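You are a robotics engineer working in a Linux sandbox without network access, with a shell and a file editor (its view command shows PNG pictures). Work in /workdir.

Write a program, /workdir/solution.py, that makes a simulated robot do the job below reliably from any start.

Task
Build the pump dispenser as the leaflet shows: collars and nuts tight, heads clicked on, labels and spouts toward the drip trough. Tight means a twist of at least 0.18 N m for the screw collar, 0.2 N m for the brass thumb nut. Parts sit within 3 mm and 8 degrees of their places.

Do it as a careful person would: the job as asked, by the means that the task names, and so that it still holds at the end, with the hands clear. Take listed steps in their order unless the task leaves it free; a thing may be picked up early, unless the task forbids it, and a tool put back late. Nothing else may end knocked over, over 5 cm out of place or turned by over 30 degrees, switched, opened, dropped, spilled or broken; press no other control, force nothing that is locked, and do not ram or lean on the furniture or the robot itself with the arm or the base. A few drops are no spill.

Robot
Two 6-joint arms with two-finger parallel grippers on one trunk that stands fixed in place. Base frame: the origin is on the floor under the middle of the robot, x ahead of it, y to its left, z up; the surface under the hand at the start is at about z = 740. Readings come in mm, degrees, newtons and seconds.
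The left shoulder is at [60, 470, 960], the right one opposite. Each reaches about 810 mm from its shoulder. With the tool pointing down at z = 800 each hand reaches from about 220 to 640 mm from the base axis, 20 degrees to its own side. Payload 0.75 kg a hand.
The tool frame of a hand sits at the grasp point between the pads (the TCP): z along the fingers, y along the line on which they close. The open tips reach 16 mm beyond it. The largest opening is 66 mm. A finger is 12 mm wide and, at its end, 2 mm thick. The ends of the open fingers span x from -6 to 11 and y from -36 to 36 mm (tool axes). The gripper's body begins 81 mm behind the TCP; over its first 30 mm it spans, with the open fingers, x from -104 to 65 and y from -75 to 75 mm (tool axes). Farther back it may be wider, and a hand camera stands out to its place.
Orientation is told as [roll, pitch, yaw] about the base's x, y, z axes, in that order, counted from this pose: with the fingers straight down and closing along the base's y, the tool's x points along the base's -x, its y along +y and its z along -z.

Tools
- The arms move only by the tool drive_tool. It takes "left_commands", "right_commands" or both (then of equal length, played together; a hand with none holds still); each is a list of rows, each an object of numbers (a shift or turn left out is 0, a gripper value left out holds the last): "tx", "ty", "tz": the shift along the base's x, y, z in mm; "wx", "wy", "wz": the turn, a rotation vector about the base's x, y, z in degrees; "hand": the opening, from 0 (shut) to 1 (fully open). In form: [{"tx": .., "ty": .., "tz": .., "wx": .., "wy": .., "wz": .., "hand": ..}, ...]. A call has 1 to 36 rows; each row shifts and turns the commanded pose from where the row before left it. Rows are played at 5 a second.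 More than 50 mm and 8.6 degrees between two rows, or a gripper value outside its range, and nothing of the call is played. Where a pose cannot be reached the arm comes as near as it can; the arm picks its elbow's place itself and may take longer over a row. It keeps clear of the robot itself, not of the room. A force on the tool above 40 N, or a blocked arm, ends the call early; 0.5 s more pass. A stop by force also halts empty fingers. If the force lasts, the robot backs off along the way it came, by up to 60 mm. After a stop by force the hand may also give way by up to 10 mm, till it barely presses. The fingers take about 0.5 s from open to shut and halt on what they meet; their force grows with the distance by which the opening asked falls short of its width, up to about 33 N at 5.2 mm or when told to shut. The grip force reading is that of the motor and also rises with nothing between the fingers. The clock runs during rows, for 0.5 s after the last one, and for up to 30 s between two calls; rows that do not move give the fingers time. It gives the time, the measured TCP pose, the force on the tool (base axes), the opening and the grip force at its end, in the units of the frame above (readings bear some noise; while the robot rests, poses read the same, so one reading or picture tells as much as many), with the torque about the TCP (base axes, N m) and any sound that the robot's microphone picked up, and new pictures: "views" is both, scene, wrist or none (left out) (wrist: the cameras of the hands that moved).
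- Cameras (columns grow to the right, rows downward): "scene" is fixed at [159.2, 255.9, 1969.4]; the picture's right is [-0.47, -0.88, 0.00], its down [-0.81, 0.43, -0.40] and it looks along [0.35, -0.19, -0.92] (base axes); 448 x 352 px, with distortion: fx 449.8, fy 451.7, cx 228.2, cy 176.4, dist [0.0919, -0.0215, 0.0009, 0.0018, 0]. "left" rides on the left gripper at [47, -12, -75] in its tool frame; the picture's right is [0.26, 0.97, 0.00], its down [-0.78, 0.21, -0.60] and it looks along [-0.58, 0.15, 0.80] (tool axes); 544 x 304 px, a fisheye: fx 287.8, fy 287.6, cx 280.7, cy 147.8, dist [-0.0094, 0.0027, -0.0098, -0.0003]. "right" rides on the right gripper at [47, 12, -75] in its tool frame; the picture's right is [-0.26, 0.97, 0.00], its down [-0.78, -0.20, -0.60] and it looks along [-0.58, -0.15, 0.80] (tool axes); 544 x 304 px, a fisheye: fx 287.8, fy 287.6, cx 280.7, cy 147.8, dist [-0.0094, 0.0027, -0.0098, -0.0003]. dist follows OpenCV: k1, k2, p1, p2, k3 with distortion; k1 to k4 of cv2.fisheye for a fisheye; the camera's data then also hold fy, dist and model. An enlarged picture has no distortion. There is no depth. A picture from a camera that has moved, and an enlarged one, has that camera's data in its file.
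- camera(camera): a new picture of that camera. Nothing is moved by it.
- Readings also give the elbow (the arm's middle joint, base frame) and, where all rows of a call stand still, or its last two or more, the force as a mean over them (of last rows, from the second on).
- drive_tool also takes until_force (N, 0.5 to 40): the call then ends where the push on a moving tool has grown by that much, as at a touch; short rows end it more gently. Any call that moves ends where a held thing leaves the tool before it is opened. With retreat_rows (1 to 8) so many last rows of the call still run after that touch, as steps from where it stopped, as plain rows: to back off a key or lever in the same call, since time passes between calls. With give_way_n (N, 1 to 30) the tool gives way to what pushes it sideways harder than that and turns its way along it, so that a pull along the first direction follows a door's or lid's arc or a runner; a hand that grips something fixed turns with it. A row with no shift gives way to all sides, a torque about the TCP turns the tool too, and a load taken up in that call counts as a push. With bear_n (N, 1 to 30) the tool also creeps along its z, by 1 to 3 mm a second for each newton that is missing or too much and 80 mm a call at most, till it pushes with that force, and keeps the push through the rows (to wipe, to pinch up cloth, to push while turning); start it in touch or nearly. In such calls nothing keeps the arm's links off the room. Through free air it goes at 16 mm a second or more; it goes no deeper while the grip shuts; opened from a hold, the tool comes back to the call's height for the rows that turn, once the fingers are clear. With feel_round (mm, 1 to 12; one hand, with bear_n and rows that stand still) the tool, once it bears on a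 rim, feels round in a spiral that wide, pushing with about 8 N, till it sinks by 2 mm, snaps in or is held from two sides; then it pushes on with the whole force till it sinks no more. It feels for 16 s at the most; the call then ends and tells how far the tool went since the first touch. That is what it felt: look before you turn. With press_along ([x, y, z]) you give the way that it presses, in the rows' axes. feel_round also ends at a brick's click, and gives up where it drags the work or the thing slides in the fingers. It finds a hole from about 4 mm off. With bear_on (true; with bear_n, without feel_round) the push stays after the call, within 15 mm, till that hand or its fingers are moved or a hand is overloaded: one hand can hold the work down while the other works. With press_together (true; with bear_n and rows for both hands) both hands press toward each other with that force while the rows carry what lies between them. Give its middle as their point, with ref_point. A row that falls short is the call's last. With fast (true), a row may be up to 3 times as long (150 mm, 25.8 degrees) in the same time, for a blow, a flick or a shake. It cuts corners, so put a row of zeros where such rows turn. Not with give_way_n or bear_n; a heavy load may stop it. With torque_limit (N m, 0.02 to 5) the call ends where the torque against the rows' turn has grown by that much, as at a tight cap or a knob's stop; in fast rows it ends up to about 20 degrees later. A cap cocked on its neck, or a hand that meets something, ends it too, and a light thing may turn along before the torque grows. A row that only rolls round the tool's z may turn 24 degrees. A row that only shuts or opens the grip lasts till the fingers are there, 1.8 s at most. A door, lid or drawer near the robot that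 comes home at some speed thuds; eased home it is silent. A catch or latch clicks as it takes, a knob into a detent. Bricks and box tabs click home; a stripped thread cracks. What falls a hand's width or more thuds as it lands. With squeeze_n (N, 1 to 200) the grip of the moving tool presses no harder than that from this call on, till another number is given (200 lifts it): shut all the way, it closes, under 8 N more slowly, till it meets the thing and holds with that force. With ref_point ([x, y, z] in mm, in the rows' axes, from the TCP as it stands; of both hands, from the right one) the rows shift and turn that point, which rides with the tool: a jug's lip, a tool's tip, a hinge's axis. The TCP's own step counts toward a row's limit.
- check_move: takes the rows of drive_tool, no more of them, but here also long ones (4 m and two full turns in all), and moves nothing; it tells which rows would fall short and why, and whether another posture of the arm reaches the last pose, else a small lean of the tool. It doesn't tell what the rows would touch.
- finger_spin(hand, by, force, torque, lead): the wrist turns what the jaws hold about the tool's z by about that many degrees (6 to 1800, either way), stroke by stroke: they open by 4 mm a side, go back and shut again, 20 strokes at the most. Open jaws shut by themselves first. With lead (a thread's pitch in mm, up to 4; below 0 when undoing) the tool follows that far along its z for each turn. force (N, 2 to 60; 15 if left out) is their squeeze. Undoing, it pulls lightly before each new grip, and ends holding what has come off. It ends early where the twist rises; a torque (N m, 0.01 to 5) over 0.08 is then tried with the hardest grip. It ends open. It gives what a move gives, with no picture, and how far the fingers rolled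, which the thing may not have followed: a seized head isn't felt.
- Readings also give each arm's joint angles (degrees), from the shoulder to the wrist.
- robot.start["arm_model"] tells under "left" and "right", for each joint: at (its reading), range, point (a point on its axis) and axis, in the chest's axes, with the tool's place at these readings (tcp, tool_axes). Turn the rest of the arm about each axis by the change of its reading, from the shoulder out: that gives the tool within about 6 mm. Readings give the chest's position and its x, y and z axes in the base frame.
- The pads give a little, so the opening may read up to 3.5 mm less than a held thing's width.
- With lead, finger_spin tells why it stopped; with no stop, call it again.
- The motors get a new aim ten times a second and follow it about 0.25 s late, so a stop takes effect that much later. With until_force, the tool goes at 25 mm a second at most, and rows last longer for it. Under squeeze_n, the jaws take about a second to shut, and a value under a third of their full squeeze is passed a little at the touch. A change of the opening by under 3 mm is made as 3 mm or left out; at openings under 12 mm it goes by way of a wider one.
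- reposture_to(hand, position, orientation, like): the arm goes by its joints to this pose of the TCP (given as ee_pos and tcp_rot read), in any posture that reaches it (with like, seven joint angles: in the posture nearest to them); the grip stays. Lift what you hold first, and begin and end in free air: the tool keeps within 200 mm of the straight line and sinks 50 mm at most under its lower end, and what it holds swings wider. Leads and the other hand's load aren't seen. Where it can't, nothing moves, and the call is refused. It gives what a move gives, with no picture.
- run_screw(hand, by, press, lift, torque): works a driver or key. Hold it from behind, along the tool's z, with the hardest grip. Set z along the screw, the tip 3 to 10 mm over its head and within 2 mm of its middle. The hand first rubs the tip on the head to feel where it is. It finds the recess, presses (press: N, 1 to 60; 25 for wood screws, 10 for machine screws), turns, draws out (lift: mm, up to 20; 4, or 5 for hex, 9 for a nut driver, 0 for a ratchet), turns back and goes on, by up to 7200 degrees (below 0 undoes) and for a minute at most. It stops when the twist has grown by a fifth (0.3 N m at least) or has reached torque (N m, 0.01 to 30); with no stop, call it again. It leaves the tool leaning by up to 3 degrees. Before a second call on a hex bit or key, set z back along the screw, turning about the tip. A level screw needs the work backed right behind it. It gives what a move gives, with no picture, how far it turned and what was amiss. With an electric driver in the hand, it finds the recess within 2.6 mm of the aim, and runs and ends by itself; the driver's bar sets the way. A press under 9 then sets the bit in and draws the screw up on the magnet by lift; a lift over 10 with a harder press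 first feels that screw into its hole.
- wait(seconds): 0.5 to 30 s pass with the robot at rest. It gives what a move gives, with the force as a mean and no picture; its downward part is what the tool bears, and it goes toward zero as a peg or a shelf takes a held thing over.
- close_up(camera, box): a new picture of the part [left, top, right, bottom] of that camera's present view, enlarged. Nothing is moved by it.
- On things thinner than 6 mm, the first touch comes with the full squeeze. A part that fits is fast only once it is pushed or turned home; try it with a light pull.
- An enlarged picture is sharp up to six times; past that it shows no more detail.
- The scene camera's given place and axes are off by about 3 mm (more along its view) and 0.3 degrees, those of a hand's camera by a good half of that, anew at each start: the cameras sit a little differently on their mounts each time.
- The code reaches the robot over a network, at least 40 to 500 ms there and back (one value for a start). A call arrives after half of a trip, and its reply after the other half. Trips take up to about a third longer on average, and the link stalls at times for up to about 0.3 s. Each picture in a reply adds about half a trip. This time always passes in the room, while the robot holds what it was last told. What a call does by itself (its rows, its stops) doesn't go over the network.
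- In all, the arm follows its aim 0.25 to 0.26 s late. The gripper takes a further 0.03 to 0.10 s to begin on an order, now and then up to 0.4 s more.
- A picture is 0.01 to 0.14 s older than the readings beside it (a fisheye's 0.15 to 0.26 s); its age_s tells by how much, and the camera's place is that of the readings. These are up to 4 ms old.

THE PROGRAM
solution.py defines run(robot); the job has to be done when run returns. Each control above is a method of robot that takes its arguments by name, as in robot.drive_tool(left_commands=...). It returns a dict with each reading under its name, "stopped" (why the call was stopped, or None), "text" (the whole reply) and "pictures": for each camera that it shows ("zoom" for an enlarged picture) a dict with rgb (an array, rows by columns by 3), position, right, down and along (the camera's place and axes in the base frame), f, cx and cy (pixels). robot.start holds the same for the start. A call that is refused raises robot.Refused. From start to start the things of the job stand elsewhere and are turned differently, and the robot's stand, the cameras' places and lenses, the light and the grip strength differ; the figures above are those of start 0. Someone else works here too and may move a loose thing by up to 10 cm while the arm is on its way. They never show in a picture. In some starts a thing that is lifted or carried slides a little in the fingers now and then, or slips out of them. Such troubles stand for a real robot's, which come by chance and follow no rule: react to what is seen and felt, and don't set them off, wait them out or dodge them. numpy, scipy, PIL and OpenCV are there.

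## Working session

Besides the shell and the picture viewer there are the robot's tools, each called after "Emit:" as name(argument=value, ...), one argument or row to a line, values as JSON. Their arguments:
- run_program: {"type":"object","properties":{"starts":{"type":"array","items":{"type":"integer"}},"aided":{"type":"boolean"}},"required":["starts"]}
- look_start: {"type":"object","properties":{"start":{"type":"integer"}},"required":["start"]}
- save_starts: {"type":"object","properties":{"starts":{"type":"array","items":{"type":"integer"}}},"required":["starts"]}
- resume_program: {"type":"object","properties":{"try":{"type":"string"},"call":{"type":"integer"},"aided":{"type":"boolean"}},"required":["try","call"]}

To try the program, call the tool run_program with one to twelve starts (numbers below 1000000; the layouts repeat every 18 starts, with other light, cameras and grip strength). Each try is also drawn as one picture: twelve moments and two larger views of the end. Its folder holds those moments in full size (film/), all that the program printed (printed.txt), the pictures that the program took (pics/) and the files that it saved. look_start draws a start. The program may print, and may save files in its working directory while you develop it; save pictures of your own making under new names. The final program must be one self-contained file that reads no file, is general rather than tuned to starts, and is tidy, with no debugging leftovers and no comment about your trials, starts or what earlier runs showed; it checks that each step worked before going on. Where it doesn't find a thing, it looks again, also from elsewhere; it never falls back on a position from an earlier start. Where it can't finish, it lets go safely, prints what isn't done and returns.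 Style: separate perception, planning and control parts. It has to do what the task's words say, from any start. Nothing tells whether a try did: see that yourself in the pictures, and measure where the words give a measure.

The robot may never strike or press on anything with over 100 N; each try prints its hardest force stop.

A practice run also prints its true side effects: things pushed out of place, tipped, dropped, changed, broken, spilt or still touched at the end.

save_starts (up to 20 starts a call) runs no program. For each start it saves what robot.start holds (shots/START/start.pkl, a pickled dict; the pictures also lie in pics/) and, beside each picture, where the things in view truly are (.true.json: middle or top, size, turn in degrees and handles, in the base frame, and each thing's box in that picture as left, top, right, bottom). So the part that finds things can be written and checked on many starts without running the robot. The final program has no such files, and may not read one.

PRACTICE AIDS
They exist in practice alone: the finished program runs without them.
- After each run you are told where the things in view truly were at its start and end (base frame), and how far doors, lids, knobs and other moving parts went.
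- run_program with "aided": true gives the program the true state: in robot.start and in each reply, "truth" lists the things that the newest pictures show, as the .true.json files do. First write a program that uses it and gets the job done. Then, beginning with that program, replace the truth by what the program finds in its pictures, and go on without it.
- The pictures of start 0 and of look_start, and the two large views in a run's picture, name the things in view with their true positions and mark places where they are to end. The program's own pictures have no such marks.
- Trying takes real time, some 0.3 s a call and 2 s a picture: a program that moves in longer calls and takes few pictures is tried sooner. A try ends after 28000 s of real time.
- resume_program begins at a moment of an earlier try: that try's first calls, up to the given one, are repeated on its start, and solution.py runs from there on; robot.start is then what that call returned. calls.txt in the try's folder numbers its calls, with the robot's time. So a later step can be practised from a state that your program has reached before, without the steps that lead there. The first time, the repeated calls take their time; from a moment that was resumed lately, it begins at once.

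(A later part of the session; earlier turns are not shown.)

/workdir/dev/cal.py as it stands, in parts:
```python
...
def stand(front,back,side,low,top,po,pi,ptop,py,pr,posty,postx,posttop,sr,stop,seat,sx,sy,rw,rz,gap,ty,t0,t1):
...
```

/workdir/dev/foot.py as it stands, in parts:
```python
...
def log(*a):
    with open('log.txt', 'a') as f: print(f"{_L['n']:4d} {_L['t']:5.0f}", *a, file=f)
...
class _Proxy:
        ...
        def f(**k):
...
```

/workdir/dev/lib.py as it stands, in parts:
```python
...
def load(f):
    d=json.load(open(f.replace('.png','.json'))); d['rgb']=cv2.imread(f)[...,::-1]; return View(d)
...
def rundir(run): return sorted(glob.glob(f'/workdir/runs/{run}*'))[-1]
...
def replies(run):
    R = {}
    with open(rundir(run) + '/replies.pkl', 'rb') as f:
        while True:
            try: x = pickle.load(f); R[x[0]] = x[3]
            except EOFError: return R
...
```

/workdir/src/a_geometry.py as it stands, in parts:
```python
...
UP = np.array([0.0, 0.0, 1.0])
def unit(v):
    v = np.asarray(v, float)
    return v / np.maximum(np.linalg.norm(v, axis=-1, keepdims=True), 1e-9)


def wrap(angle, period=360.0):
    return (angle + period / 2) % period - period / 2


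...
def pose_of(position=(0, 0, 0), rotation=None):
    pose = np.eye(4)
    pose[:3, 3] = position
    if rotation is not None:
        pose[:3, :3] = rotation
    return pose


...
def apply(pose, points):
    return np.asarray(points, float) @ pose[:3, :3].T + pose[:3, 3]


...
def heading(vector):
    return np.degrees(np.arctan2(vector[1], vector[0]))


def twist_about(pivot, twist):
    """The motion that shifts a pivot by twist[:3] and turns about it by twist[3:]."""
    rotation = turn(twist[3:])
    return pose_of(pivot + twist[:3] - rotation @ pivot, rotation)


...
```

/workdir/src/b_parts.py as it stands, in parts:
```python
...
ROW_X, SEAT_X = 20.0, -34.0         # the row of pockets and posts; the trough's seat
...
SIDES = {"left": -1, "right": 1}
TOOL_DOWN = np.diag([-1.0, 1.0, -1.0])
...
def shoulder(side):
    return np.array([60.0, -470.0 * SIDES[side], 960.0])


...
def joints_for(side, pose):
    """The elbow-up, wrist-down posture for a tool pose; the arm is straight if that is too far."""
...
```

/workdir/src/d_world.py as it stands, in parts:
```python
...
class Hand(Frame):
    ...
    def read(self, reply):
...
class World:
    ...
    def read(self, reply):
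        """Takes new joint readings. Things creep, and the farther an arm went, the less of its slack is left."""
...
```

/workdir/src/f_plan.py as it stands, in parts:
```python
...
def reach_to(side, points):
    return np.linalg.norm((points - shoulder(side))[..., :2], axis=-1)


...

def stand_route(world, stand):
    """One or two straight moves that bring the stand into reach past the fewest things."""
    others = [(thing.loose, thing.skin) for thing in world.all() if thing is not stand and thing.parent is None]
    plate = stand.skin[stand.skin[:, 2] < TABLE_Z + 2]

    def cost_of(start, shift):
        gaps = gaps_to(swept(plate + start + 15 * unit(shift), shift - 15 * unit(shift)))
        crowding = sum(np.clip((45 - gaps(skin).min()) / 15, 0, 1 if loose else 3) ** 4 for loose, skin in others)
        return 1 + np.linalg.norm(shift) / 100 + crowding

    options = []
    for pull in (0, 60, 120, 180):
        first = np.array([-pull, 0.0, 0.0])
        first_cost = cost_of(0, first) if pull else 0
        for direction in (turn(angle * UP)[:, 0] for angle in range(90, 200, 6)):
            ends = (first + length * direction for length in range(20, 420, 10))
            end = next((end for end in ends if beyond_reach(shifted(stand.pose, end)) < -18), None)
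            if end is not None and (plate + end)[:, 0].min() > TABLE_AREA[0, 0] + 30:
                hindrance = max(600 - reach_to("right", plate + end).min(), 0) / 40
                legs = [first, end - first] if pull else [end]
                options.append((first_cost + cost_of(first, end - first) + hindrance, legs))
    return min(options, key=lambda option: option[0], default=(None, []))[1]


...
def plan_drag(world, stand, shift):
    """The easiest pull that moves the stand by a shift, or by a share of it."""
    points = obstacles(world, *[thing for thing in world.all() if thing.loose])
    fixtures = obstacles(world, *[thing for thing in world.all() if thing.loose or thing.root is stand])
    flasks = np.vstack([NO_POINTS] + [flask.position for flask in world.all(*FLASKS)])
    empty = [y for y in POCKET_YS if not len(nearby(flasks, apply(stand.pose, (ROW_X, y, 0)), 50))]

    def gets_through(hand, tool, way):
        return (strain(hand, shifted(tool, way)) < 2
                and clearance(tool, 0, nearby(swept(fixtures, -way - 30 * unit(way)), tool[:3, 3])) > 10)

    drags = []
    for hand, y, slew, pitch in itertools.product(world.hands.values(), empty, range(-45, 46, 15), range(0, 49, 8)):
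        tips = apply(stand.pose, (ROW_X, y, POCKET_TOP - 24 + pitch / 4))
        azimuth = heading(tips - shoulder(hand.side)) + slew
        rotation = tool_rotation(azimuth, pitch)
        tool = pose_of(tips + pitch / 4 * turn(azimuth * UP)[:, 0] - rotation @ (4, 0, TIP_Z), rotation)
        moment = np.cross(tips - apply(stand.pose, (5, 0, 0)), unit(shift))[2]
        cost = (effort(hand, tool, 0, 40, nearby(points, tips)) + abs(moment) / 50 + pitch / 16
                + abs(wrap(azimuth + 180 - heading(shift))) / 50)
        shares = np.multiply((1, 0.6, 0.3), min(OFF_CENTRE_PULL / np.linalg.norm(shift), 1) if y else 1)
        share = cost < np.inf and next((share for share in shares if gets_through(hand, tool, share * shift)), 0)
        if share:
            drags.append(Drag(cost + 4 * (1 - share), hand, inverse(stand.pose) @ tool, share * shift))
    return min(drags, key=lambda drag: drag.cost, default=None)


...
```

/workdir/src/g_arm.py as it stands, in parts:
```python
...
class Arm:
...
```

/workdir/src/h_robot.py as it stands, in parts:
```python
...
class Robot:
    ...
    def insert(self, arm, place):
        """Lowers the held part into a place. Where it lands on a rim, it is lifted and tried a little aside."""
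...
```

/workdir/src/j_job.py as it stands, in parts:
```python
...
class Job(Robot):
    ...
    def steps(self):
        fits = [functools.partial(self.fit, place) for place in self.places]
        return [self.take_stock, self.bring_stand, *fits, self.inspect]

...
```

```bash
cd /workdir && cat >> dev/lib.py <<'E'
def full(run):
    R = {}
    with open(rundir(run) + '/replies.pkl', 'rb') as f:
        while True:
            try: x = pickle.load(f); R[x[0]] = x
            except EOFError: return R
E
cat > /tmp/a.py <<'E'
exec(open('/workdir/dev/lib.py').read())
import re
for d in sorted(glob.glob('/workdir/runs/03[23]*')):
    run=d.split('/')[-1]; R=full(run); L=open(d+'/log.txt').read().split('\n')
    cmd={}; C={}
    for n,(_,name,k,r) in R.items():
        if name=='reposture_to': cmd[k['hand']]=pose_of(k['position'],Rotation.from_euler('xyz',k['orientation'],degrees=True).as_matrix()@TOOL_DOWN)
        for h in SIDES:
            for row in k.get(h+'_commands',[]):
                tw=np.array([row.get(x,0) for x in Arm.ROW_KEYS]); cmd[h]=twist_about(cmd[h][:3,3],tw)@cmd[h]
        C[n]=dict(cmd)
    for i,l in enumerate(L):
        if 'DRAG' in l:
            h=l.split()[3]
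            m=next((x for x in L[i:] if 'touch' in x or 'SETBACK' in x))
            if 'SETBACK' in m: continue
            n=int(m.split()[0]); r=R[n][3]; q=np.delete(r[h+'_joint angles'],2); e=joints_for(h,C[n][h])-q
            p=np.array(r[h+'_ee_pos']); rad=unit((p-shoulder(h))*(1,1,0)); tan=np.cross(UP,rad); f=np.array(r[h+'_ft_force']); lag=C[n][h][:3,3]-p
            p0=np.array(R[n-1][3][h+'_ee_pos']); 
            print(run,n,h,'off0 %.0f off1 %.0f'%(wrap(heading(p-p0)-heading(shoulder(h)-p0)),wrap(heading(p-p0)-heading(shoulder(h)-p))),'lag r %.0f t %.0f'%(lag@rad,lag@tan),'F r %.1f t %.1f'%(f@rad,f@tan),e.round(1))
E
python /tmp/a.py
```

```text
032_start105 85 left off0 36 off1 50 lag r -3 t -33 F r 15.6 t 8.3 [ 3.6 -1.2  0.4  1.   0.7  0.3]
032_start105 92 left off0 -39 off1 -46 lag r -15 t 47 F r 13.3 t -14.5 [-5.5  0.   0.9 -2.   1.4 -0.4]
032_start41 53 left off0 -36 off1 -54 lag r -8 t 33 F r 14.5 t -10.7 [-4.  -0.9  1.1 -1.   0.3 -0.3]
032_start41 76 left off0 -10 off1 -11 lag r -14 t 11 F r 20.8 t -4.0 [-1.2 -0.6  1.7 -0.5  1.2 -0.5]
032_start49 68 left off0 -11 off1 -16 lag r -14 t 12 F r 19.6 t -6.5 [-1.1 -0.3  1.9  1.4  0.2 -1.1]
032_start80 74 left off0 32 off1 36 lag r -7 t -50 F r 18.2 t 7.3 [ 4.5 -0.4  1.   0.5  0.1  0.4]
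032_start80 81 left off0 -8 off1 -11 lag r -13 t 8 F r 19.2 t -3.2 [-1.3 -0.2  1.5  1.   0.8 -1.9]
033_start37 89 left off0 1 off1 1 lag r -9 t -5 F r 21.0 t 0.8 [ 0.7 -0.7  1.6 -0.2  0.7  0.5]
033_start37 96 left off0 2 off1 3 lag r -21 t -5 F r 22.8 t 0.3 [ 0.7  0.2  2.3 -0.   1.3  0.4]
033_start37 119 left off0 -43 off1 -47 lag r -12 t 42 F r 12.6 t -13.1 [-4.8 -0.5  1.2 -1.4  0.7 -0.6]
033_start39 70 left off0 -39 off1 -58 lag r -6 t 38 F r 15.4 t -11.3 [-4.4 -1.1  0.9 -0.8  0.3 -0.1]
033_start39 108 left off0 -42 off1 -45 lag r -9 t 41 F r 10.6 t -12.6 [-4.7 -0.5  1.  -1.3  0.7  0.2]
033_start40 70 left off0 3 off1 3 lag r -10 t -7 F r 21.0 t 0.9 [ 0.9 -0.7  1.2 -1.   1.3  1.3]
033_start40 77 left off0 -10 off1 -12 lag r -11 t 8 F r 19.7 t -2.6 [-0.8 -0.5  1.  -0.4  1.7 -0.2]
033_start43 88 right off0 -29 off1 -33 lag r -11 t 45 F r 22.5 t -8.2 [ 4.3 -0.4  1.3  1.   1.1 -0. ]
033_start47 80 left off0 34 off1 42 lag r -7 t -38 F r 16.6 t 7.9 [ 3.9 -1.   1.3  0.4  0.4  0.6]
033_start47 87 left off0 29 off1 38 lag r -15 t -34 F r 14.4 t 12.0 [3.7 0.  1.1 1.7 1.7 0.1]
033_start48 89 left off0 4 off1 5 lag r -13 t -3 F r 20.3 t -0.8 [ 0.5 -0.1  2.   0.4 -0.3  0.7]
033_start48 96 left off0 -2 off1 -3 lag r -19 t 7 F r 22.3 t -1.5 [-0.8 -0.   1.9 -0.2  1.3  0. ]
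```

```bash
cd /workdir && cat > /tmp/e.py <<'E'
import sys; sys.path.insert(0,'dev'); from ed import *
sub('f','''def stand_route(world, stand):''','''def sideways_load(side, point, shift):
    """A cost for pulling across an arm: its first joint stalls where the pull's line passes far from the shoulder."""
    return max(abs(np.cross(point - shoulder(side), unit(shift))[2]) - 330, 0) ** 2 / 5000


def stand_route(world, stand):''')
sub('f','''        return 1 + np.linalg.norm(shift) / 100 + crowding
''','''        pocket = apply(stand.pose, (ROW_X, 0, 0)) + start
        pull = min(max(reach_to(side, pocket) - 690, 0) / 8 + sideways_load(side, pocket, shift) for side in SIDES)
        return 1 + np.linalg.norm(shift) / 100 + crowding + pull
''')
sub('f','''    for pull in (0, 60, 120, 180):''','''    for pull in (0, 60, 120, 180, 220):''')
sub('f','''                + abs(wrap(azimuth + 180 - heading(shift))) / 50)''','''                + abs(wrap(azimuth + 180 - heading(shift))) / 50 + sideways_load(hand.side, tips, shift))''')
E
python /tmp/e.py && cat > dev/fkd <<'E'
#!/bin/bash
# planning test of the drags only
cd /workdir; export OMP_NUM_THREADS=1
sed 's/enumerate(j.steps())/enumerate(j.steps()[:3])/' dev/fake.py > /tmp/fake3.py
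(python /tmp/fake3.py 0 1 2 3 4 5 6 7 8 > /tmp/f1.txt 2>&1 & python /tmp/fake3.py 9 10 11 12 13 14 15 16 17 > /tmp/f2.txt 2>&1; wait)
eval "$(tail -1 dev/fk)"
E
chmod +x dev/fkd; time dev/fkd
```

```text
 0 DRAG left c4.9 y-3 t24 [-115. 199.] L:trou(5.2) sim 172s 
 1 DRAG left c7.4 y-0 t40 [-107. 78.] DRAG left c2.0 y-0 t0 [-41. 57.] L:trou(5.2) sim 178s 
 2 DRAG left c2.6 y-3 t8 [-111. 100.] L:trou(5.1) sim 111s 
 3 DRAG left c4.2 y-1 t24 [-141. 127.] L:trou(5.2) sim 134s 
 4 DRAG left c6.4 y-1 t40 [-118. 162.] L:trou(5.2) sim 137s 
 5 DRAG left c5.2 y-3 t24 [-48. 225.] L:trou(5.2) sim 113s 
 6 DRAG left c5.0 y-3 t24 [-147. 163.] L:trou(5.3) sim 161s 
 7 R:head(3.6 t24) x275 x265 DRAG right c5.3 y1 t32 [-220. 0.] DRAG left c4.3 y-3 t24 [ 0. 220.] L:trou(5.2) sim 267s 
 8 DRAG left c9.8 y-2 t40 [-39. 68.] DRAG left c3.4 y-0 t16 [-94. 129.] ! ['dip tube 0.3'] L:trou(3.2 t26) L:trou(5.2) sim 168s 
 9 DRAG left c2.9 y-3 t16 [-127. 141.] L:trou(5.1) sim 114s 
 10 DRAG left c4.2 y-0 t32 [-183. 81.] L:trou(5.2) sim 139s 
 11 x315 DRAG left c5.1 y-0 t32 [-120. 0.] x295 DRAG left c2.2 y-1 t0 [-50. 87.] L:trou(5.3) sim 214s 
 12 DRAG left c9.2 y-1 t40 [-104. 116.] DRAG left c2.0 y-4 t8 [-53. 73.] L:trou(5.1) sim 193s 
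 13 DRAG left c6.2 y-0 t32 [-129. 178.] L:trou(5.1) sim 133s 
 14 DRAG left c3.3 y-0 t24 [-146. 65.] L:trou(5.2) sim 118s 
 15 DRAG left c4.9 y-0 t32 [-120. 0.] DRAG left c2.0 y-4 t8 [-25. 117.] sim 156s 
 16 DRAG left c3.1 y-3 t16 [-69. 155.] L:trou(5.4) sim 144s 
 17 DRAG left c3.9 y-3 t16 [-90. 156.] L:trou(5.4) sim 137s 
real	0m45.495s
user	1m26.937s
sys	0m1.343s
```

```bash
cd /workdir && grep -A1 "== [78]" /tmp/f1.txt; rm -f view/a.png; python -c "
import cv2,numpy as np
cv2.imwrite('view/a.png',np.vstack([cv2.imread(f'/tmp/top{n}.png') for n in (7,8)]))"
```

```text
== 7  o  o  L:sham(0.2 t0)  >  L:body(0.2 t0)  >  L:trou(1.2 t12)  >  R:head(3.6 t24)  x275  R:coll(0.6 t0)  x265  L:coll(0.9 t0)  >  DRAG right c5.3 y1 t32 [-220.    0.]  L:head(0.7 t0)  >  DRAG left c4.3 y-3 t24 [  0. 220.]  L:trou(5.2 t0)   ! ['stand -0.0']  o ! ['stand -1.9']  o
   sim 267s calls 111 cpu 8s
== 8  o  o  L:sham(0.2 t0)  >  L:cond(0.2 t0)  >  L:body(0.2 t0)  >  DRAG left c9.8 y-2 t40 [-39.  68.]  DRAG left c3.4 y-0 t16 [-94. 129.] ! ['dip tube 0.3']  L:trou(3.2 t26)  >  L:trou(5.2 t0)   ! ['stand -0.1']  o ! ['stand -2.0']  o
   sim 168s calls 72 cpu 5s
```

View /workdir/view/a.png

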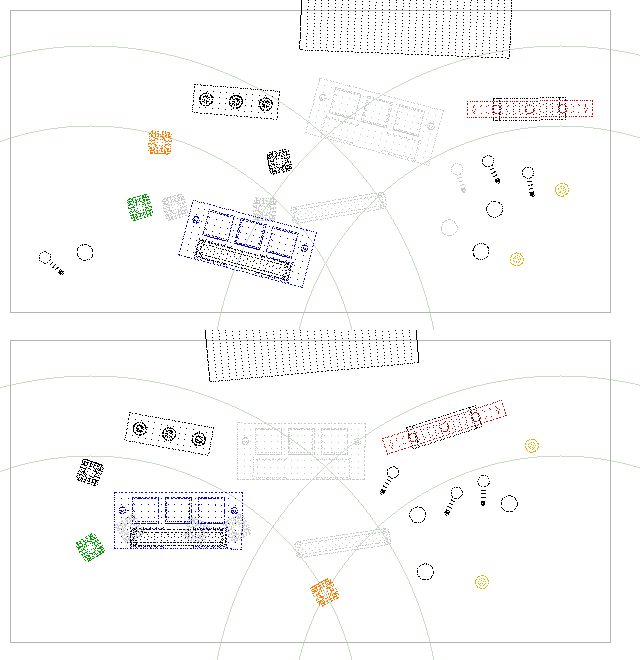

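```bash
cd /workdir && python - <<'E'
import sys; sys.path.insert(0,'dev'); from ed import *
sub('f',"- 330, 0) ** 2 / 5000","- 380, 0) ** 2 / 3000")
sub('f',"(0, 60, 120, 180, 220)","(0, 60, 120, 180)")
E
dev/fkd; grep -A1 "== 7" /tmp/f1.txt; dev/ev 033_start40 100 260 170
```

```text
 0 DRAG left c4.9 y-3 t24 [-115. 199.] L:trou(5.2) sim 172s 
 1 DRAG left c7.4 y-0 t40 [-107. 78.] DRAG left c2.0 y-0 t0 [-41. 57.] L:trou(5.2) sim 178s 
 2 DRAG left c2.6 y-3 t8 [-111. 100.] L:trou(5.1) sim 111s 
 3 DRAG left c4.2 y-1 t24 [-141. 127.] L:trou(5.2) sim 134s 
 4 DRAG left c6.4 y-1 t40 [-118. 162.] L:trou(5.2) sim 137s 
 5 DRAG left c4.7 y-3 t24 [-48. 225.] L:trou(5.2) sim 113s 
 6 DRAG left c5.0 y-3 t24 [-147. 163.] L:trou(5.3) sim 161s 
 7 x285 R:head(5.5) x285 R:coll(5.5) x295 DRAG right c5.0 y1 t32 [-180. 0.] x265 DRAG left c4.6 y-3 t24 [ 0. 250.] L:trou(5.2) sim 326s 
 8 DRAG left c9.8 y-2 t40 [-39. 68.] DRAG left c3.4 y-0 t16 [-94. 129.] ! ['dip tube 0.3'] L:trou(3.2 t26) L:trou(5.2) sim 168s 
 9 DRAG left c2.9 y-3 t16 [-127. 141.] L:trou(5.1) sim 114s 
 10 DRAG left c4.2 y-0 t32 [-183. 81.] L:trou(5.2) sim 139s 
 11 x315 DRAG left c4.5 y-0 t32 [-120. 0.] x295 DRAG left c2.2 y-1 t0 [-50. 87.] L:trou(5.3) sim 214s 
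 12 DRAG left c9.2 y-1 t40 [-104. 116.] DRAG left c2.0 y-4 t8 [-53. 73.] L:trou(5.1) sim 193s 
 13 DRAG left c6.2 y-0 t32 [-129. 178.] L:trou(5.1) sim 133s 
 14 DRAG left c3.3 y-0 t24 [-146. 65.] L:trou(5.2) sim 118s 
 15 DRAG left c4.3 y-0 t32 [-120. 0.] DRAG left c2.0 y-4 t8 [-25. 117.] sim 156s 
 16 DRAG left c3.1 y-3 t16 [-69. 155.] L:trou(5.4) sim 144s 
 17 DRAG left c3.9 y-3 t16 [-90. 156.] L:trou(5.4) sim 137s 
== 7  o  o  L:sham(0.2 t0)  >  L:body(0.2 t0)  >  L:cond(0.9 t12)  >  R:trou(0.6 t0)  x285  R:head(5.5 t0)  x285  R:coll(5.5 t0)  x295  DRAG right c5.0 y1 t32 [-180.    0.]  L:cond(0.3 t0)  >  L:trou(0.5 t0)  >  L:head(2.5 t12)  >  R:coll(0.4 t0)  x265  DRAG left c4.6 y-3 t24 [  0. 250.]  L:trou(5.2 t0)   ! ['stand -0.0']  o ! ['stand -1.9']  o
   sim 326s calls 139 cpu 11s
 100   168 FINISH troug ck [ 0.2 -0.2  0.4]
 110   189 DONE troug [ 0.9  2.2 -0.4 -0.5  1.1 -0.1]
 112   193   label shamp -11 -> -11
 112   193 PICK left shamp [467. 428. 740.] cost 0.4 tilt 0
 121   206 INSERT shamp ck
 131   220 FINISH shamp ck [0.  0.1 0.4]
 137   227   label shamp -37 -> -37
 137   227 DONE shamp [-0.3  0.   0.4 -0.  -0.   0.3]
 139   231   label condi 109 -> 18
 139   231 PICK left condi [326. 251. 740.] cost 0.3 tilt 0
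 148   244   > drive_tool  stopped in row 6 (left hand): the held thing left the tool; the commanded pose is now the measured one
 148   244 SETBACK the conditioner flask slipped out of the fingers
 148   244 RECOVER ck ['condi']
 153   250   find condi 0.75 [360. 265. 762.] 165 90
 153   250 PICK left condi [360. 265. 762.] cost 8.6 tilt 39
 170   279 SETDOWN [333.2 240.2] 
 175   287   label condi -100 -> 80
 175   287 PICK left condi [334. 240. 740.] cost 0.4 tilt 0
 184   300 INSERT condi ck
 194   314 FINISH condi ck [ 0.1 -0.   1.1]
 200   322   label condi -38 -> -38
 200   322 DONE condi [-0.1 -0.   0.4  0.1  0.1 -0.7]
 202   326   label body 10 -> 17
 202   326 PICK left body [339. 387. 740.] cost 0.4 tilt 0
 211   338 INSERT body ck
 212   340   > drive_tool  stopped in row 5 (left hand): the held thing left the tool; the commanded pose is now the measured one
 212   340 SETBACK the body wash flask slipped out of the fingers
 212   340 RECOVER ck ['body']
 217   346   recall body True 0.71
 220   351 RECOVER ck ['body']
 222   355   recall body False 0.4
 222   355   find body False [408.  95. 749.] -38 2
 238   358   recall body True 0.51
 240   365 SETBACK the body wash flask is not where it was
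 240   365 RECOVER ck ['body']
 242   369   recall body False 0.36
 242   369   find body False [407.  96. 748.] -37 7
 258   372   recall body False 0.44
 258   372   find body False [407.  96. 748.] -37 7
 260   382   recall body False 0.35
 260   382   find body False [407.  96. 748.] -37 7
```

```bash
cd /workdir && python - <<'E'
import sys; sys.path.insert(0,'dev'); from ed import *
sub('f',"(0, 60, 120, 180)","(0, 60, 120, 180, 220)")
E
dev/lg 033_start40 112 131 150; dev/lg 033_start40 139 149 150;  dev/lg 033_start40 175 194 150; dev/lg 033_start40 202 213 150; cat runs/033_start40/printed.txt | tail; ls runs/033_start40
```

```text
 112   193   look 0.4s  shamp 0.89 d3.1/0.3 | sta67 tro89 rac82 tub75 tub75
 112   193   label shamp -11 -> -11
 112   193 PICK left shamp [467. 428. 740.] cost 0.4 tilt 0
 113   196   move l 106 err [ 0.3 -1.  -3.2 -0.3  0.3 -0. ]  
 114   198   move l 42 err [ 1.  -0.9 -0.5 -0.1 -0.2  0.2]  
 115   198   look 0.4s  shamp 0.84 d1.1/0.3 | rac71 tub61 tub74
 116   200   move l 20 err [ 0.6  0.1 -0.2 -0.1 -0.1  0. ]  
 117   200   look 0.0s  shamp 0.80 d0.3/0.0 | rac69
 118   202   move l 15 err [ 0.3  0.4 -0.7 -0.  -0.1  0. ]  
 119   202   look 0.0s  shamp 0.78 d0.5/0.0 | rac67
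 120   204   opening 0 23.2 29.3
 121   206   move l 24 err [-0.9  0.2 -0.8  0.  -0.1 -0.1]  
 121   206 INSERT shamp ck
 122   210   move l 236 err [-2.1 -3.8 -0.2  0.1 -0.1 -0.1]  
 123   210   look 0.3s  shamp 0.84 d1.3/1.1 stand 0.73 d0.7/0.4 | tro84 bod92
 124   212   move l 15 touch err [0.9 3.5 0.1 0.5 0.1 0.1] [-0.6, 0.3, 2.8] tw -0.07
 125   212   look 0.1s  shamp 0.84 d0.2/0.1 stand 0.72 d0.3/0.1 | tro80 bod91
 126   214   move l 1 err [0.6 2.9 0.3 0.2 0.2 0.4]  
 127   214   look 0.1s  shamp 0.83 d0.1/0.1 stand 0.72 d0.2/0.0 | tro68 bod92
 128   215   move l 2 err [ 0.9  1.4 -0.8  0.1  0.   0.3]  
 129   215   look 0.1s  shamp 0.81 d0.0/0.1 stand 0.71 d0.3/0.0 | tro84 bod92
 129   215   miss [ 1.   1.4 37.3 -0.   0.1  0.4] 
 130   217   move l 11 touch err [ 0.7  0.3  0.8 -0.1  0.1  0.2] [0.8, -1.1, 3.0] tw 0.01
 130   217   miss [ 0.6  0.2 26.7 -0.1  0.1  0.2] 
 131   220   move l 26 touch err [ 0.3  0.7  3.  -0.1  0.1  0.1] [6.2, -3.6, 8.4] tw 0.10
 131   220   miss [ 0.   0.4  0.4 -0.1  0.1  0.1] 
 131   220 FINISH shamp ck [0.  0.1 0.4]
 139   231   look 0.5s  condi 0.88 d0.8/0.2 | sta72 tro70 rac82 sha77 bod77 lea88 tub65 tub65 tub72
 139   231   label condi 109 -> 18
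 139   231 PICK left condi [326. 251. 740.] cost 0.3 tilt 0
 140   234   move l 116 err [-1.2  1.3 -2.1  0.5  0.1  0.2]  
 141   236   move l 11 err [ 0.  -0.2 -0.4  0.2  0.4 -0. ]  
 142   236   look 0.4s  condi 0.75 d0.7/0.4 | sta67 tro75 sha82 bod83
 143   238   move l 20 err [ 0.5 -0.  -0.3  0.1  0.2  0.3]  
 144   238   look 0.1s  condi 0.68 d0.2/0.3 | sta68 tro74 sha81 bod84
 145   240   move l 13 err [0.2 0.1 0.  0.  0.1 0.1]  
 146   240   look 0.1s  condi 0.68 d0.1/0.1 | sta71 tro81 sha93 bod84
 147   241   opening 0 22.7 29.3
 148   244   > drive_tool  stopped in row 6 (left hand): the held thing left the tool; the commanded pose is now the measured one
 148   244 SETBACK the conditioner flask slipped out of the fingers
 148   244 RECOVER ck ['condi']
 149   245   move l 31 err [ 3.1 -2.7  5.  -0.9 -1.  -0. ]  
 175   287   look 0.4s  condi 0.77 d1.2/0.5 | sta76 tro87 sha76 bod64
 175   287   label condi -100 -> 80
 175   287 PICK left condi [334. 240. 740.] cost 0.4 tilt 0
 176   290   move l 104 err [ 0.2 -0.3  1.5 -0.3  0.1  0.1]  
 177   292   move l 41 err [ 0.3 -0.9  0.5  0.2 -0.1 -0.5]  
 178   292   look 0.4s  condi 0.76 d0.6/0.3 | sta79 tro65 rac80 bod50
 179   294   move l 22 err [ 0.2 -0.6 -0.2 -0.1  0.2  0.1]  
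 180   294   look 0.1s  condi 0.71 d0.4/0.1 | sta79 tro76 rac78 bod45
 181   296   move l 14 err [ 0.5 -0.   0.2 -0.1  0.1 -0. ]  
 182   296   look 0.1s  condi 0.73 d0.3/0.0 | sta76 tro78 rac78 bod42
 183   298   opening 0 23.2 28.4
 184   300   move l 25 err [-0.5 -0.1 -0.3  0.2  0.2 -0.1]  
 184   300 INSERT condi ck
 185   304   move l 153 err [-0.   0.6  0.5  0.1 -0.3 -0.1]  
 186   304   look 0.6s  condi 0.74 d0.6/0.2 stand 0.66 d0.7/0.3 | tro90 sha78 hea84 hea89 hea91
 187   307   move l 13 touch err [ 0.8  0.7 -0.9 -0.   0.2 -0.1] [1.1, -1.8, 3.0] tw 0.03
 188   307   look 0.1s  condi 0.72 d0.1/0.1 stand 0.71 d0.2/0.1 | tro90 sha78 hea90 hea91
 189   308   move l 1 err [-0.4  1.5 -0.9  0.2  0.4 -0.2]  
 190   308   look 0.1s  condi 0.73 d0.0/0.0 stand 0.70 d0.4/0.1 | tro89 sha82 hea87 hea89
 191   310   move l 3 err [ 0.3 -0.3  1.6 -0.   0.1  0.3]  
 192   310   look 0.1s  condi 0.75 d0.0/0.0 stand 0.71 d0.2/0.0 | tro89 sha81 hea87 hea91 hea90
 192   310   miss [-0.  -0.2 39.5 -0.   0.1  0.3] 
 193   312   move l 13 touch err [ 0.5 -0.3  0.8 -0.2 -0.1  0.2] [0.7, -1.1, 2.2] tw 0.07
 193   312   miss [ 0.8 -0.6 26.8 -0.2 -0.1  0.2] 
 194   314   move l 26 touch err [ 0.3  0.1  3.6 -0.  -0.1  0.2] [-2.0, 2.7, 6.0] tw 0.15
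 194   314   miss [ 0.4 -0.   1.1 -0.  -0.1  0.2] 
 194   314 FINISH condi ck [ 0.1 -0.   1.1]
 202   326   look 0.4s  body 0.81 d3.1/6.2 | sta68 tro88 rac86 con88 tub64 tub67
 202   326   label body 10 -> 17
 202   326 PICK left body [339. 387. 740.] cost 0.4 tilt 0
 203   329   move l 118 err [-2.  -0.3 -2.6  0.2  0.5 -0. ]  
 204   330   move l 2 err [-0.8  0.4 -0.8  0.2  0.  -0.3]  
 205   330   look 0.6s  body 0.84 d0.7/0.2 | sta71 tro88 sha94 con78
 206   333   move l 21 err [ 0.1  1.3 -1.   0.   0.3 -0.3]  
 207   333   look 0.1s  body 0.82 d0.4/0.1 | sta71 tro87 sha89 con76
 208   335   move l 14 err [-0.3  0.2 -1.2  0.1  0.   0.2]  
 209   335   look 0.1s  body 0.76 d0.2/0.2 | sta71 tro85 sha86 con74
 210   336   opening 0 22.7 28.7
 211   338   move l 26 err [-0.3  0.1  0.9 -0.1 -0.3 -0. ]  
 211   338 INSERT body ck
 212   340   > drive_tool  stopped in row 5 (left hand): the held thing left the tool; the commanded pose is now the measured one
 212   340 SETBACK the body wash flask slipped out of the fingers
 212   340 RECOVER ck ['body']
 213   341   move l 1 err [ 0.6  0.   0.6  0.  -0.2 -0.1]  
Trying again, as the conditioner flask slipped out of the fingers.
Trying again, as the body wash flask slipped out of the fingers.
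Trying again, as the body wash flask is not where it was.
Trying again, as the body wash flask is not where it was.
Trying again, as the body wash flask is not where it was.
Trying again, as the body wash flask is not where it was.
Trying again, as the body wash flask is not where it was.
FAILED Setback('the body wash flask is not where it was')
Not done: body wash flask, dip tube, dip tube, dip tube, screw collar, screw collar, screw collar, locking bar, thumb nut, thumb nut, pump head, pump head, pump head.
calls.txt
ck
film
film.png
log.txt
ov
pics
printed.txt
replies.pkl
solution.py
```

```bash
cd /workdir && for r in runs/02[2-3]* runs/03[23]*; do echo -n "$r: "; awk '/PICK/{n=$5} /opening 0 /&&n{printf "%s %s/%s; ", substr(n,1,3),$5,$6; n=""}' $r/log.txt | cut -c1-330; echo; done; grep -l "left the tool\|slipped\|turned in" runs/*/log.txt; grep -h "SETBACK" runs/03[23]*/log.txt | cut -c12-80 | sort | uniq -c
```

```text
runs/022_start46: sha 23.2/32.8; con 22.7/33.5; tro 31.8/33.0; tro 31.8/32.8; sha 22.5/32.9; con 23.2/33.2; bod 22.5/32.7; tub 11.3/32.9; tub 11.5/32.9; tub 11.3/32.7; col 30.7/32.5; col 30.7/32.4; col 31.2/32.6; col 31.2/32.7; col 30.8/32.8; col 31.1/32.6; bar 31.1/33.2; bar 31.4/33.2; bar 31.2/33.0; bar 31.2/33.4; nut 24.5/33.2; nut 24.6/33.5; 

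runs/022_start69: sha 23.4/25.9; con 22.7/26.2; tro 32.0/26.2; col 31.3/26.2; tro 32.0/26.0; sha 22.7/25.8; con 23.4/26.1; bod 22.7/25.9; tub 11.5/26.4; tub 11.5/25.8; tub 11.5/26.1; col 31.0/25.6; col 31.0/26.7; col 31.3/26.0; col 31.3/25.5; col 31.0/26.3; bar 6.1/26.2; bar 6.1/26.5; bar 9.4/26.3; bar 31.7/26.1; 

runs/023_start62: sha 23.5/25.1; con 23.5/24.6; tro 31.9/25.1; 

runs/023_start87: sha 23.4/30.8; con 22.8/31.6; tro 31.8/30.9; col 31.2/31.3; tro 31.8/30.4; tro 36.0/31.2; tro 36.0/30.6; tro 45.0/31.1; tro 4.5/31.1; 

runs/032_start105: sha 23.3/33.5; con 22.8/33.6; tro 31.7/33.0; col 30.7/32.6; tro 31.7/32.8; sha 22.6/33.1; con 23.3/32.5; bod 22.6/32.5; tub 11.3/33.3; tub 11.3/33.0; tub 11.3/33.3; col 30.7/32.9; col 30.7/33.3; col 31.2/32.9; col 31.2/32.8; col 31.2/33.6; bar 6.0/33.1; bar 31.4/33.1; nut 24.7/33.0; nut 24.7/32.5; nut 23.0/33.0; nut 23.0/33.2; h

runs/032_start41: sha 22.6/32.8; tro 31.8/33.3; bod 22.6/32.9; tro 31.8/33.1; sha 22.6/32.7; con 23.2/33.0; bod 22.6/33.4; tub 11.2/32.6; tub 11.5/33.1; tub 11.5/33.0; col 31.5/32.7; col 30.9/33.0; col 30.8/32.6; col 31.0/33.1; col 30.6/32.9; col 31.2/32.8; bar 31.0/32.8; bar 31.3/32.4; nut 23.2/32.6; nut 23.1/33.4; nut 22.9/32.8; nut 24.6/33.0; 

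runs/032_start49: sha 22.8/32.7; bod 23.3/32.8; tro 31.7/33.5; tro 31.7/33.1; sha 23.3/33.1; con 23.3/33.4; bod 22.6/32.5; tub 11.5/32.8; tub 11.5/33.7; tub 11.5/33.2; col 30.7/32.9; col 31.2/33.2; col 31.2/33.3; col 31.2/32.5; col 30.5/33.0; col 31.2/32.8; bar 31.7/33.1; bar 31.2/33.0; nut 23.3/33.0; nut 24.7/33.0; nut 23.0/32.6; nut 23.0/33.0; 

runs/032_start80: sha 23.2/33.0; con 23.2/33.2; tro 31.8/32.8; tro 31.8/33.6; sha 23.2/33.3; con 23.2/33.5; bod 23.2/32.8; tub 11.6/32.5; tub 11.6/32.8; tub 11.6/32.8; col 31.2/33.2; col 30.4/32.6; col 31.2/32.9; col 30.8/33.4; col 30.4/33.0; col 31.2/33.2; bar 31.6/32.6; bar 31.4/32.5; nut 23.2/32.7; nut 24.6/32.8; nut 23.0/32.9; nut 23.0/32.8; 

runs/033_start37: sha 22.8/32.8; bod 22.8/33.0; con 23.2/33.0; tro 31.9/33.0; con 23.2/32.8; tro 31.9/32.7; sha 22.4/32.6; con 22.4/33.0; bod 22.4/33.1; tub 11.4/33.1; tub 11.4/32.8; tub 11.0/33.3; col 31.2/32.9; col 31.2/33.2; col 30.4/33.5; col 31.2/33.0; col 30.8/32.5; bar 31.2/32.9; bar 31.2/32.8; nut 24.3/32.8; nut 23.2/33.1; nut 24.3/33.5; 

runs/033_start39: sha 23.2/32.1; bod 22.8/32.0; tro 31.7/31.6; sha 23.2/31.7; bod 22.8/31.9; tro 31.7/32.2; sha 22.5/31.6; con 23.2/31.5; bod 22.5/32.3; tub 11.5/31.9; tub 11.5/32.5; tub 11.5/31.7; col 31.3/32.0; col 30.8/31.9; col 30.6/32.4; col 30.6/32.0; col 31.3/32.1; col 31.3/32.1; bar 31.1/32.1; bar 31.1/31.8; nut 24.6/32.4; nut 23.2/32.0; 

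runs/033_start40: sha 22.7/29.3; con 23.2/28.8; tro 31.9/29.3; tro 31.9/28.8; sha 23.2/29.3; con 22.7/29.3; con 23.2/29.0; con 23.2/28.4; bod 22.7/28.7; 

runs/033_start43: sha 22.6/33.2; con 22.6/32.7; tro 31.9/32.9; bod 22.9/33.1; 

runs/033_start47: sha 23.1/33.2; tro 31.8/32.8; col 30.8/32.8; tro 31.8/33.0; sha 23.1/32.8; con 22.8/33.1; bod 22.8/32.8; tub 11.2/32.9; tub 11.5/33.0; tub 11.2/33.2; col 31.5/33.1; col 31.5/33.7; col 31.1/32.8; col 30.4/32.8; col 31.1/33.1; bar 31.8/33.3; bar 31.1/33.2; bar 31.1/32.9; nut 23.4/33.0; nut 24.5/33.6; nut 24.5/32.9; nut 24.5/33.1; 

runs/033_start48: sha 22.7/32.2; bod 23.2/32.6; con 22.7/32.8; tro 31.9/32.8; tro 31.9/33.2; sha 23.2/33.0; con 22.7/33.2; bod 22.7/33.4; tub 11.6/33.4; tub 11.6/33.4; tub 11.3/32.5; col 30.8/33.3; col 31.3/33.2; col 31.3/33.0; col 31.3/32.9; col 31.1/33.0; col 31.1/33.6; col 30.2/33.1; bar 31.9/32.4; bar 31.3/33.0; nut 24.0/32.8; nut 23.2/32.7; 

runs/013_start2/log.txt
runs/015_start2/log.txt
runs/032_start41/log.txt
runs/033_start40/log.txt
runs/033_start48/log.txt
      6 SETBACK the body wash flask is not where it was
      1 SETBACK the body wash flask slipped out of the fingers
      1 SETBACK the conditioner flask slipped out of the fingers
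      2 SETBACK the drip trough is not where it was
      1 SETBACK the left arm stopped: stopped in row 12 (left hand): the held
      1 SETBACK the left arm stopped: stopped in row 8 (left hand): the held 
      1 SETBACK the right arm stopped: stopped in row 10 (right hand): the ar
      5 SETBACK the right arm stopped: stopped in row 8 (right hand): the arm
      4 SETBACK the screw collar is not where it was
      1 SETBACK the thumb nut is not where it was
```

```bash
cd /workdir && python - <<'E'
exec(open('/workdir/dev/lib.py').read())
R=full('033_start40')
for n in (148,212):
    print(R[n][3]['text']); print([[round(x[k]) for k in Arm.ROW_KEYS] for x in R[n][2]['left_commands']], {k:v for k,v in R[n][2].items() if 'comm' not in k})
E
rm -f view/a.png; dev/ov 033_start40 3 640 146 182 209 217 240 242
```

```text
time: 243.5
left_ee_pos: [321.6, 256.1, 877.4]
left_tcp_rot: [-0.1, 2.0, -29.3]
left_ft_force: [-0.2, 0.6, -0.4]
left_torque: [-0.08, -0.06, 0.02]
left_width: 0.0
left_gripper_force: 20.5
left_joint angles: [39.0, 7.7, 0.0, 117.3, 0.5, 56.9, 9.5]
left_elbow: [136.9, 407.0, 1249.0]
right_ee_pos: [370.2, -478.7, 1038.7]
right_tcp_rot: [-2.2, -0.6, -2.4]
right_ft_force: [2.1, -0.5, 2.2]
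right_torque: [-0.01, 0.08, 0.12]
right_width: 65.9
right_gripper_force: 0.1
right_joint angles: [-0.1, -9.4, 0.0, 104.6, -2.3, 84.3, 2.4]
right_elbow: [70.1, -470.0, 1266.2]
left joints allow a turn about the tool's z of: [180.0, -160.0]
chest position: [-0.1, -0.0, 960.0]
chest axes: [[1.0, 0.0, 0.0], [0.0, 1.0, 0.0], [0.0, 0.0, 1.0]]
stopped in row 6 (left hand): the held thing left the tool; the commanded pose is now the measured one
[[6, -2, 9, -1, -1, 0], [0, 0, 8, 0, 0, 0], [0, 0, 13, 0, 0, 0], [0, 0, 5, 0, 0, 0], [0, 0, 2, 0, 0, 0], [0, 0, 0, 0, 0, 0]] {}
time: 339.9
left_ee_pos: [332.6, 389.1, 959.2]
left_tcp_rot: [-1.3, 1.1, -60.0]
left_ft_force: [-0.6, 0.0, 0.4]
left_torque: [0.03, 0.11, -0.03]
left_width: 0.0
left_gripper_force: 22.8
left_joint angles: [16.4, -9.3, 0.0, 120.2, 0.2, 70.9, -43.8]
left_elbow: [70.0, 467.1, 1265.8]
right_ee_pos: [369.4, -478.6, 1038.8]
right_tcp_rot: [-2.2, -0.4, -2.4]
right_ft_force: [-0.8, -0.4, 0.3]
right_torque: [-0.02, -0.08, 0.03]
right_width: 65.9
right_gripper_force: 0.0
right_joint angles: [-0.1, -9.4, 0.0, 104.6, -2.3, 84.5, 2.4]
right_elbow: [70.1, -470.0, 1266.2]
left joints allow a turn about the tool's z of: [130.0, -210.0]
chest position: [-0.1, -0.0, 960.0]
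chest axes: [[1.0, 0.0, 0.0], [0.0, 1.0, 0.0], [0.0, 0.0, 1.0]]
stopped in row 5 (left hand): the held thing left the tool; the commanded pose is now the measured one
[[-1, 0, -1, 0, 0, 0], [1, 0, 9, 0, 0, 0], [0, 0, 16, 0, 0, 0], [-1, 0, 46, 0, 0, 0], [-1, 0, 45, 0, 0, 0], [7, -10, 31, 0, 1, -3], [26, -35, 11, 0, 0, -8], [21, -39, 7, 0, 0, -8], [16, -42, 3, 0, 0, -8], [9, -44, -1, 0, 0, -8], [3, -45, -4, 0, 0, -8], [-4, -44, -8, 0, 0, -8], [-7, -33, -18, 0, 0, -6], [-1, 1, -38, 0, 0, 0], [0, 0, -26, 0, 0, 0], [0, 0, -26, 0, 0, 0], [0, 0, -14, 0, 0, 0], [0, 0, -5, 0, 0, 0], [0, 0, -2, 0, 0, 0], [0, 0, 0, 0, 0, 0]] {}
```

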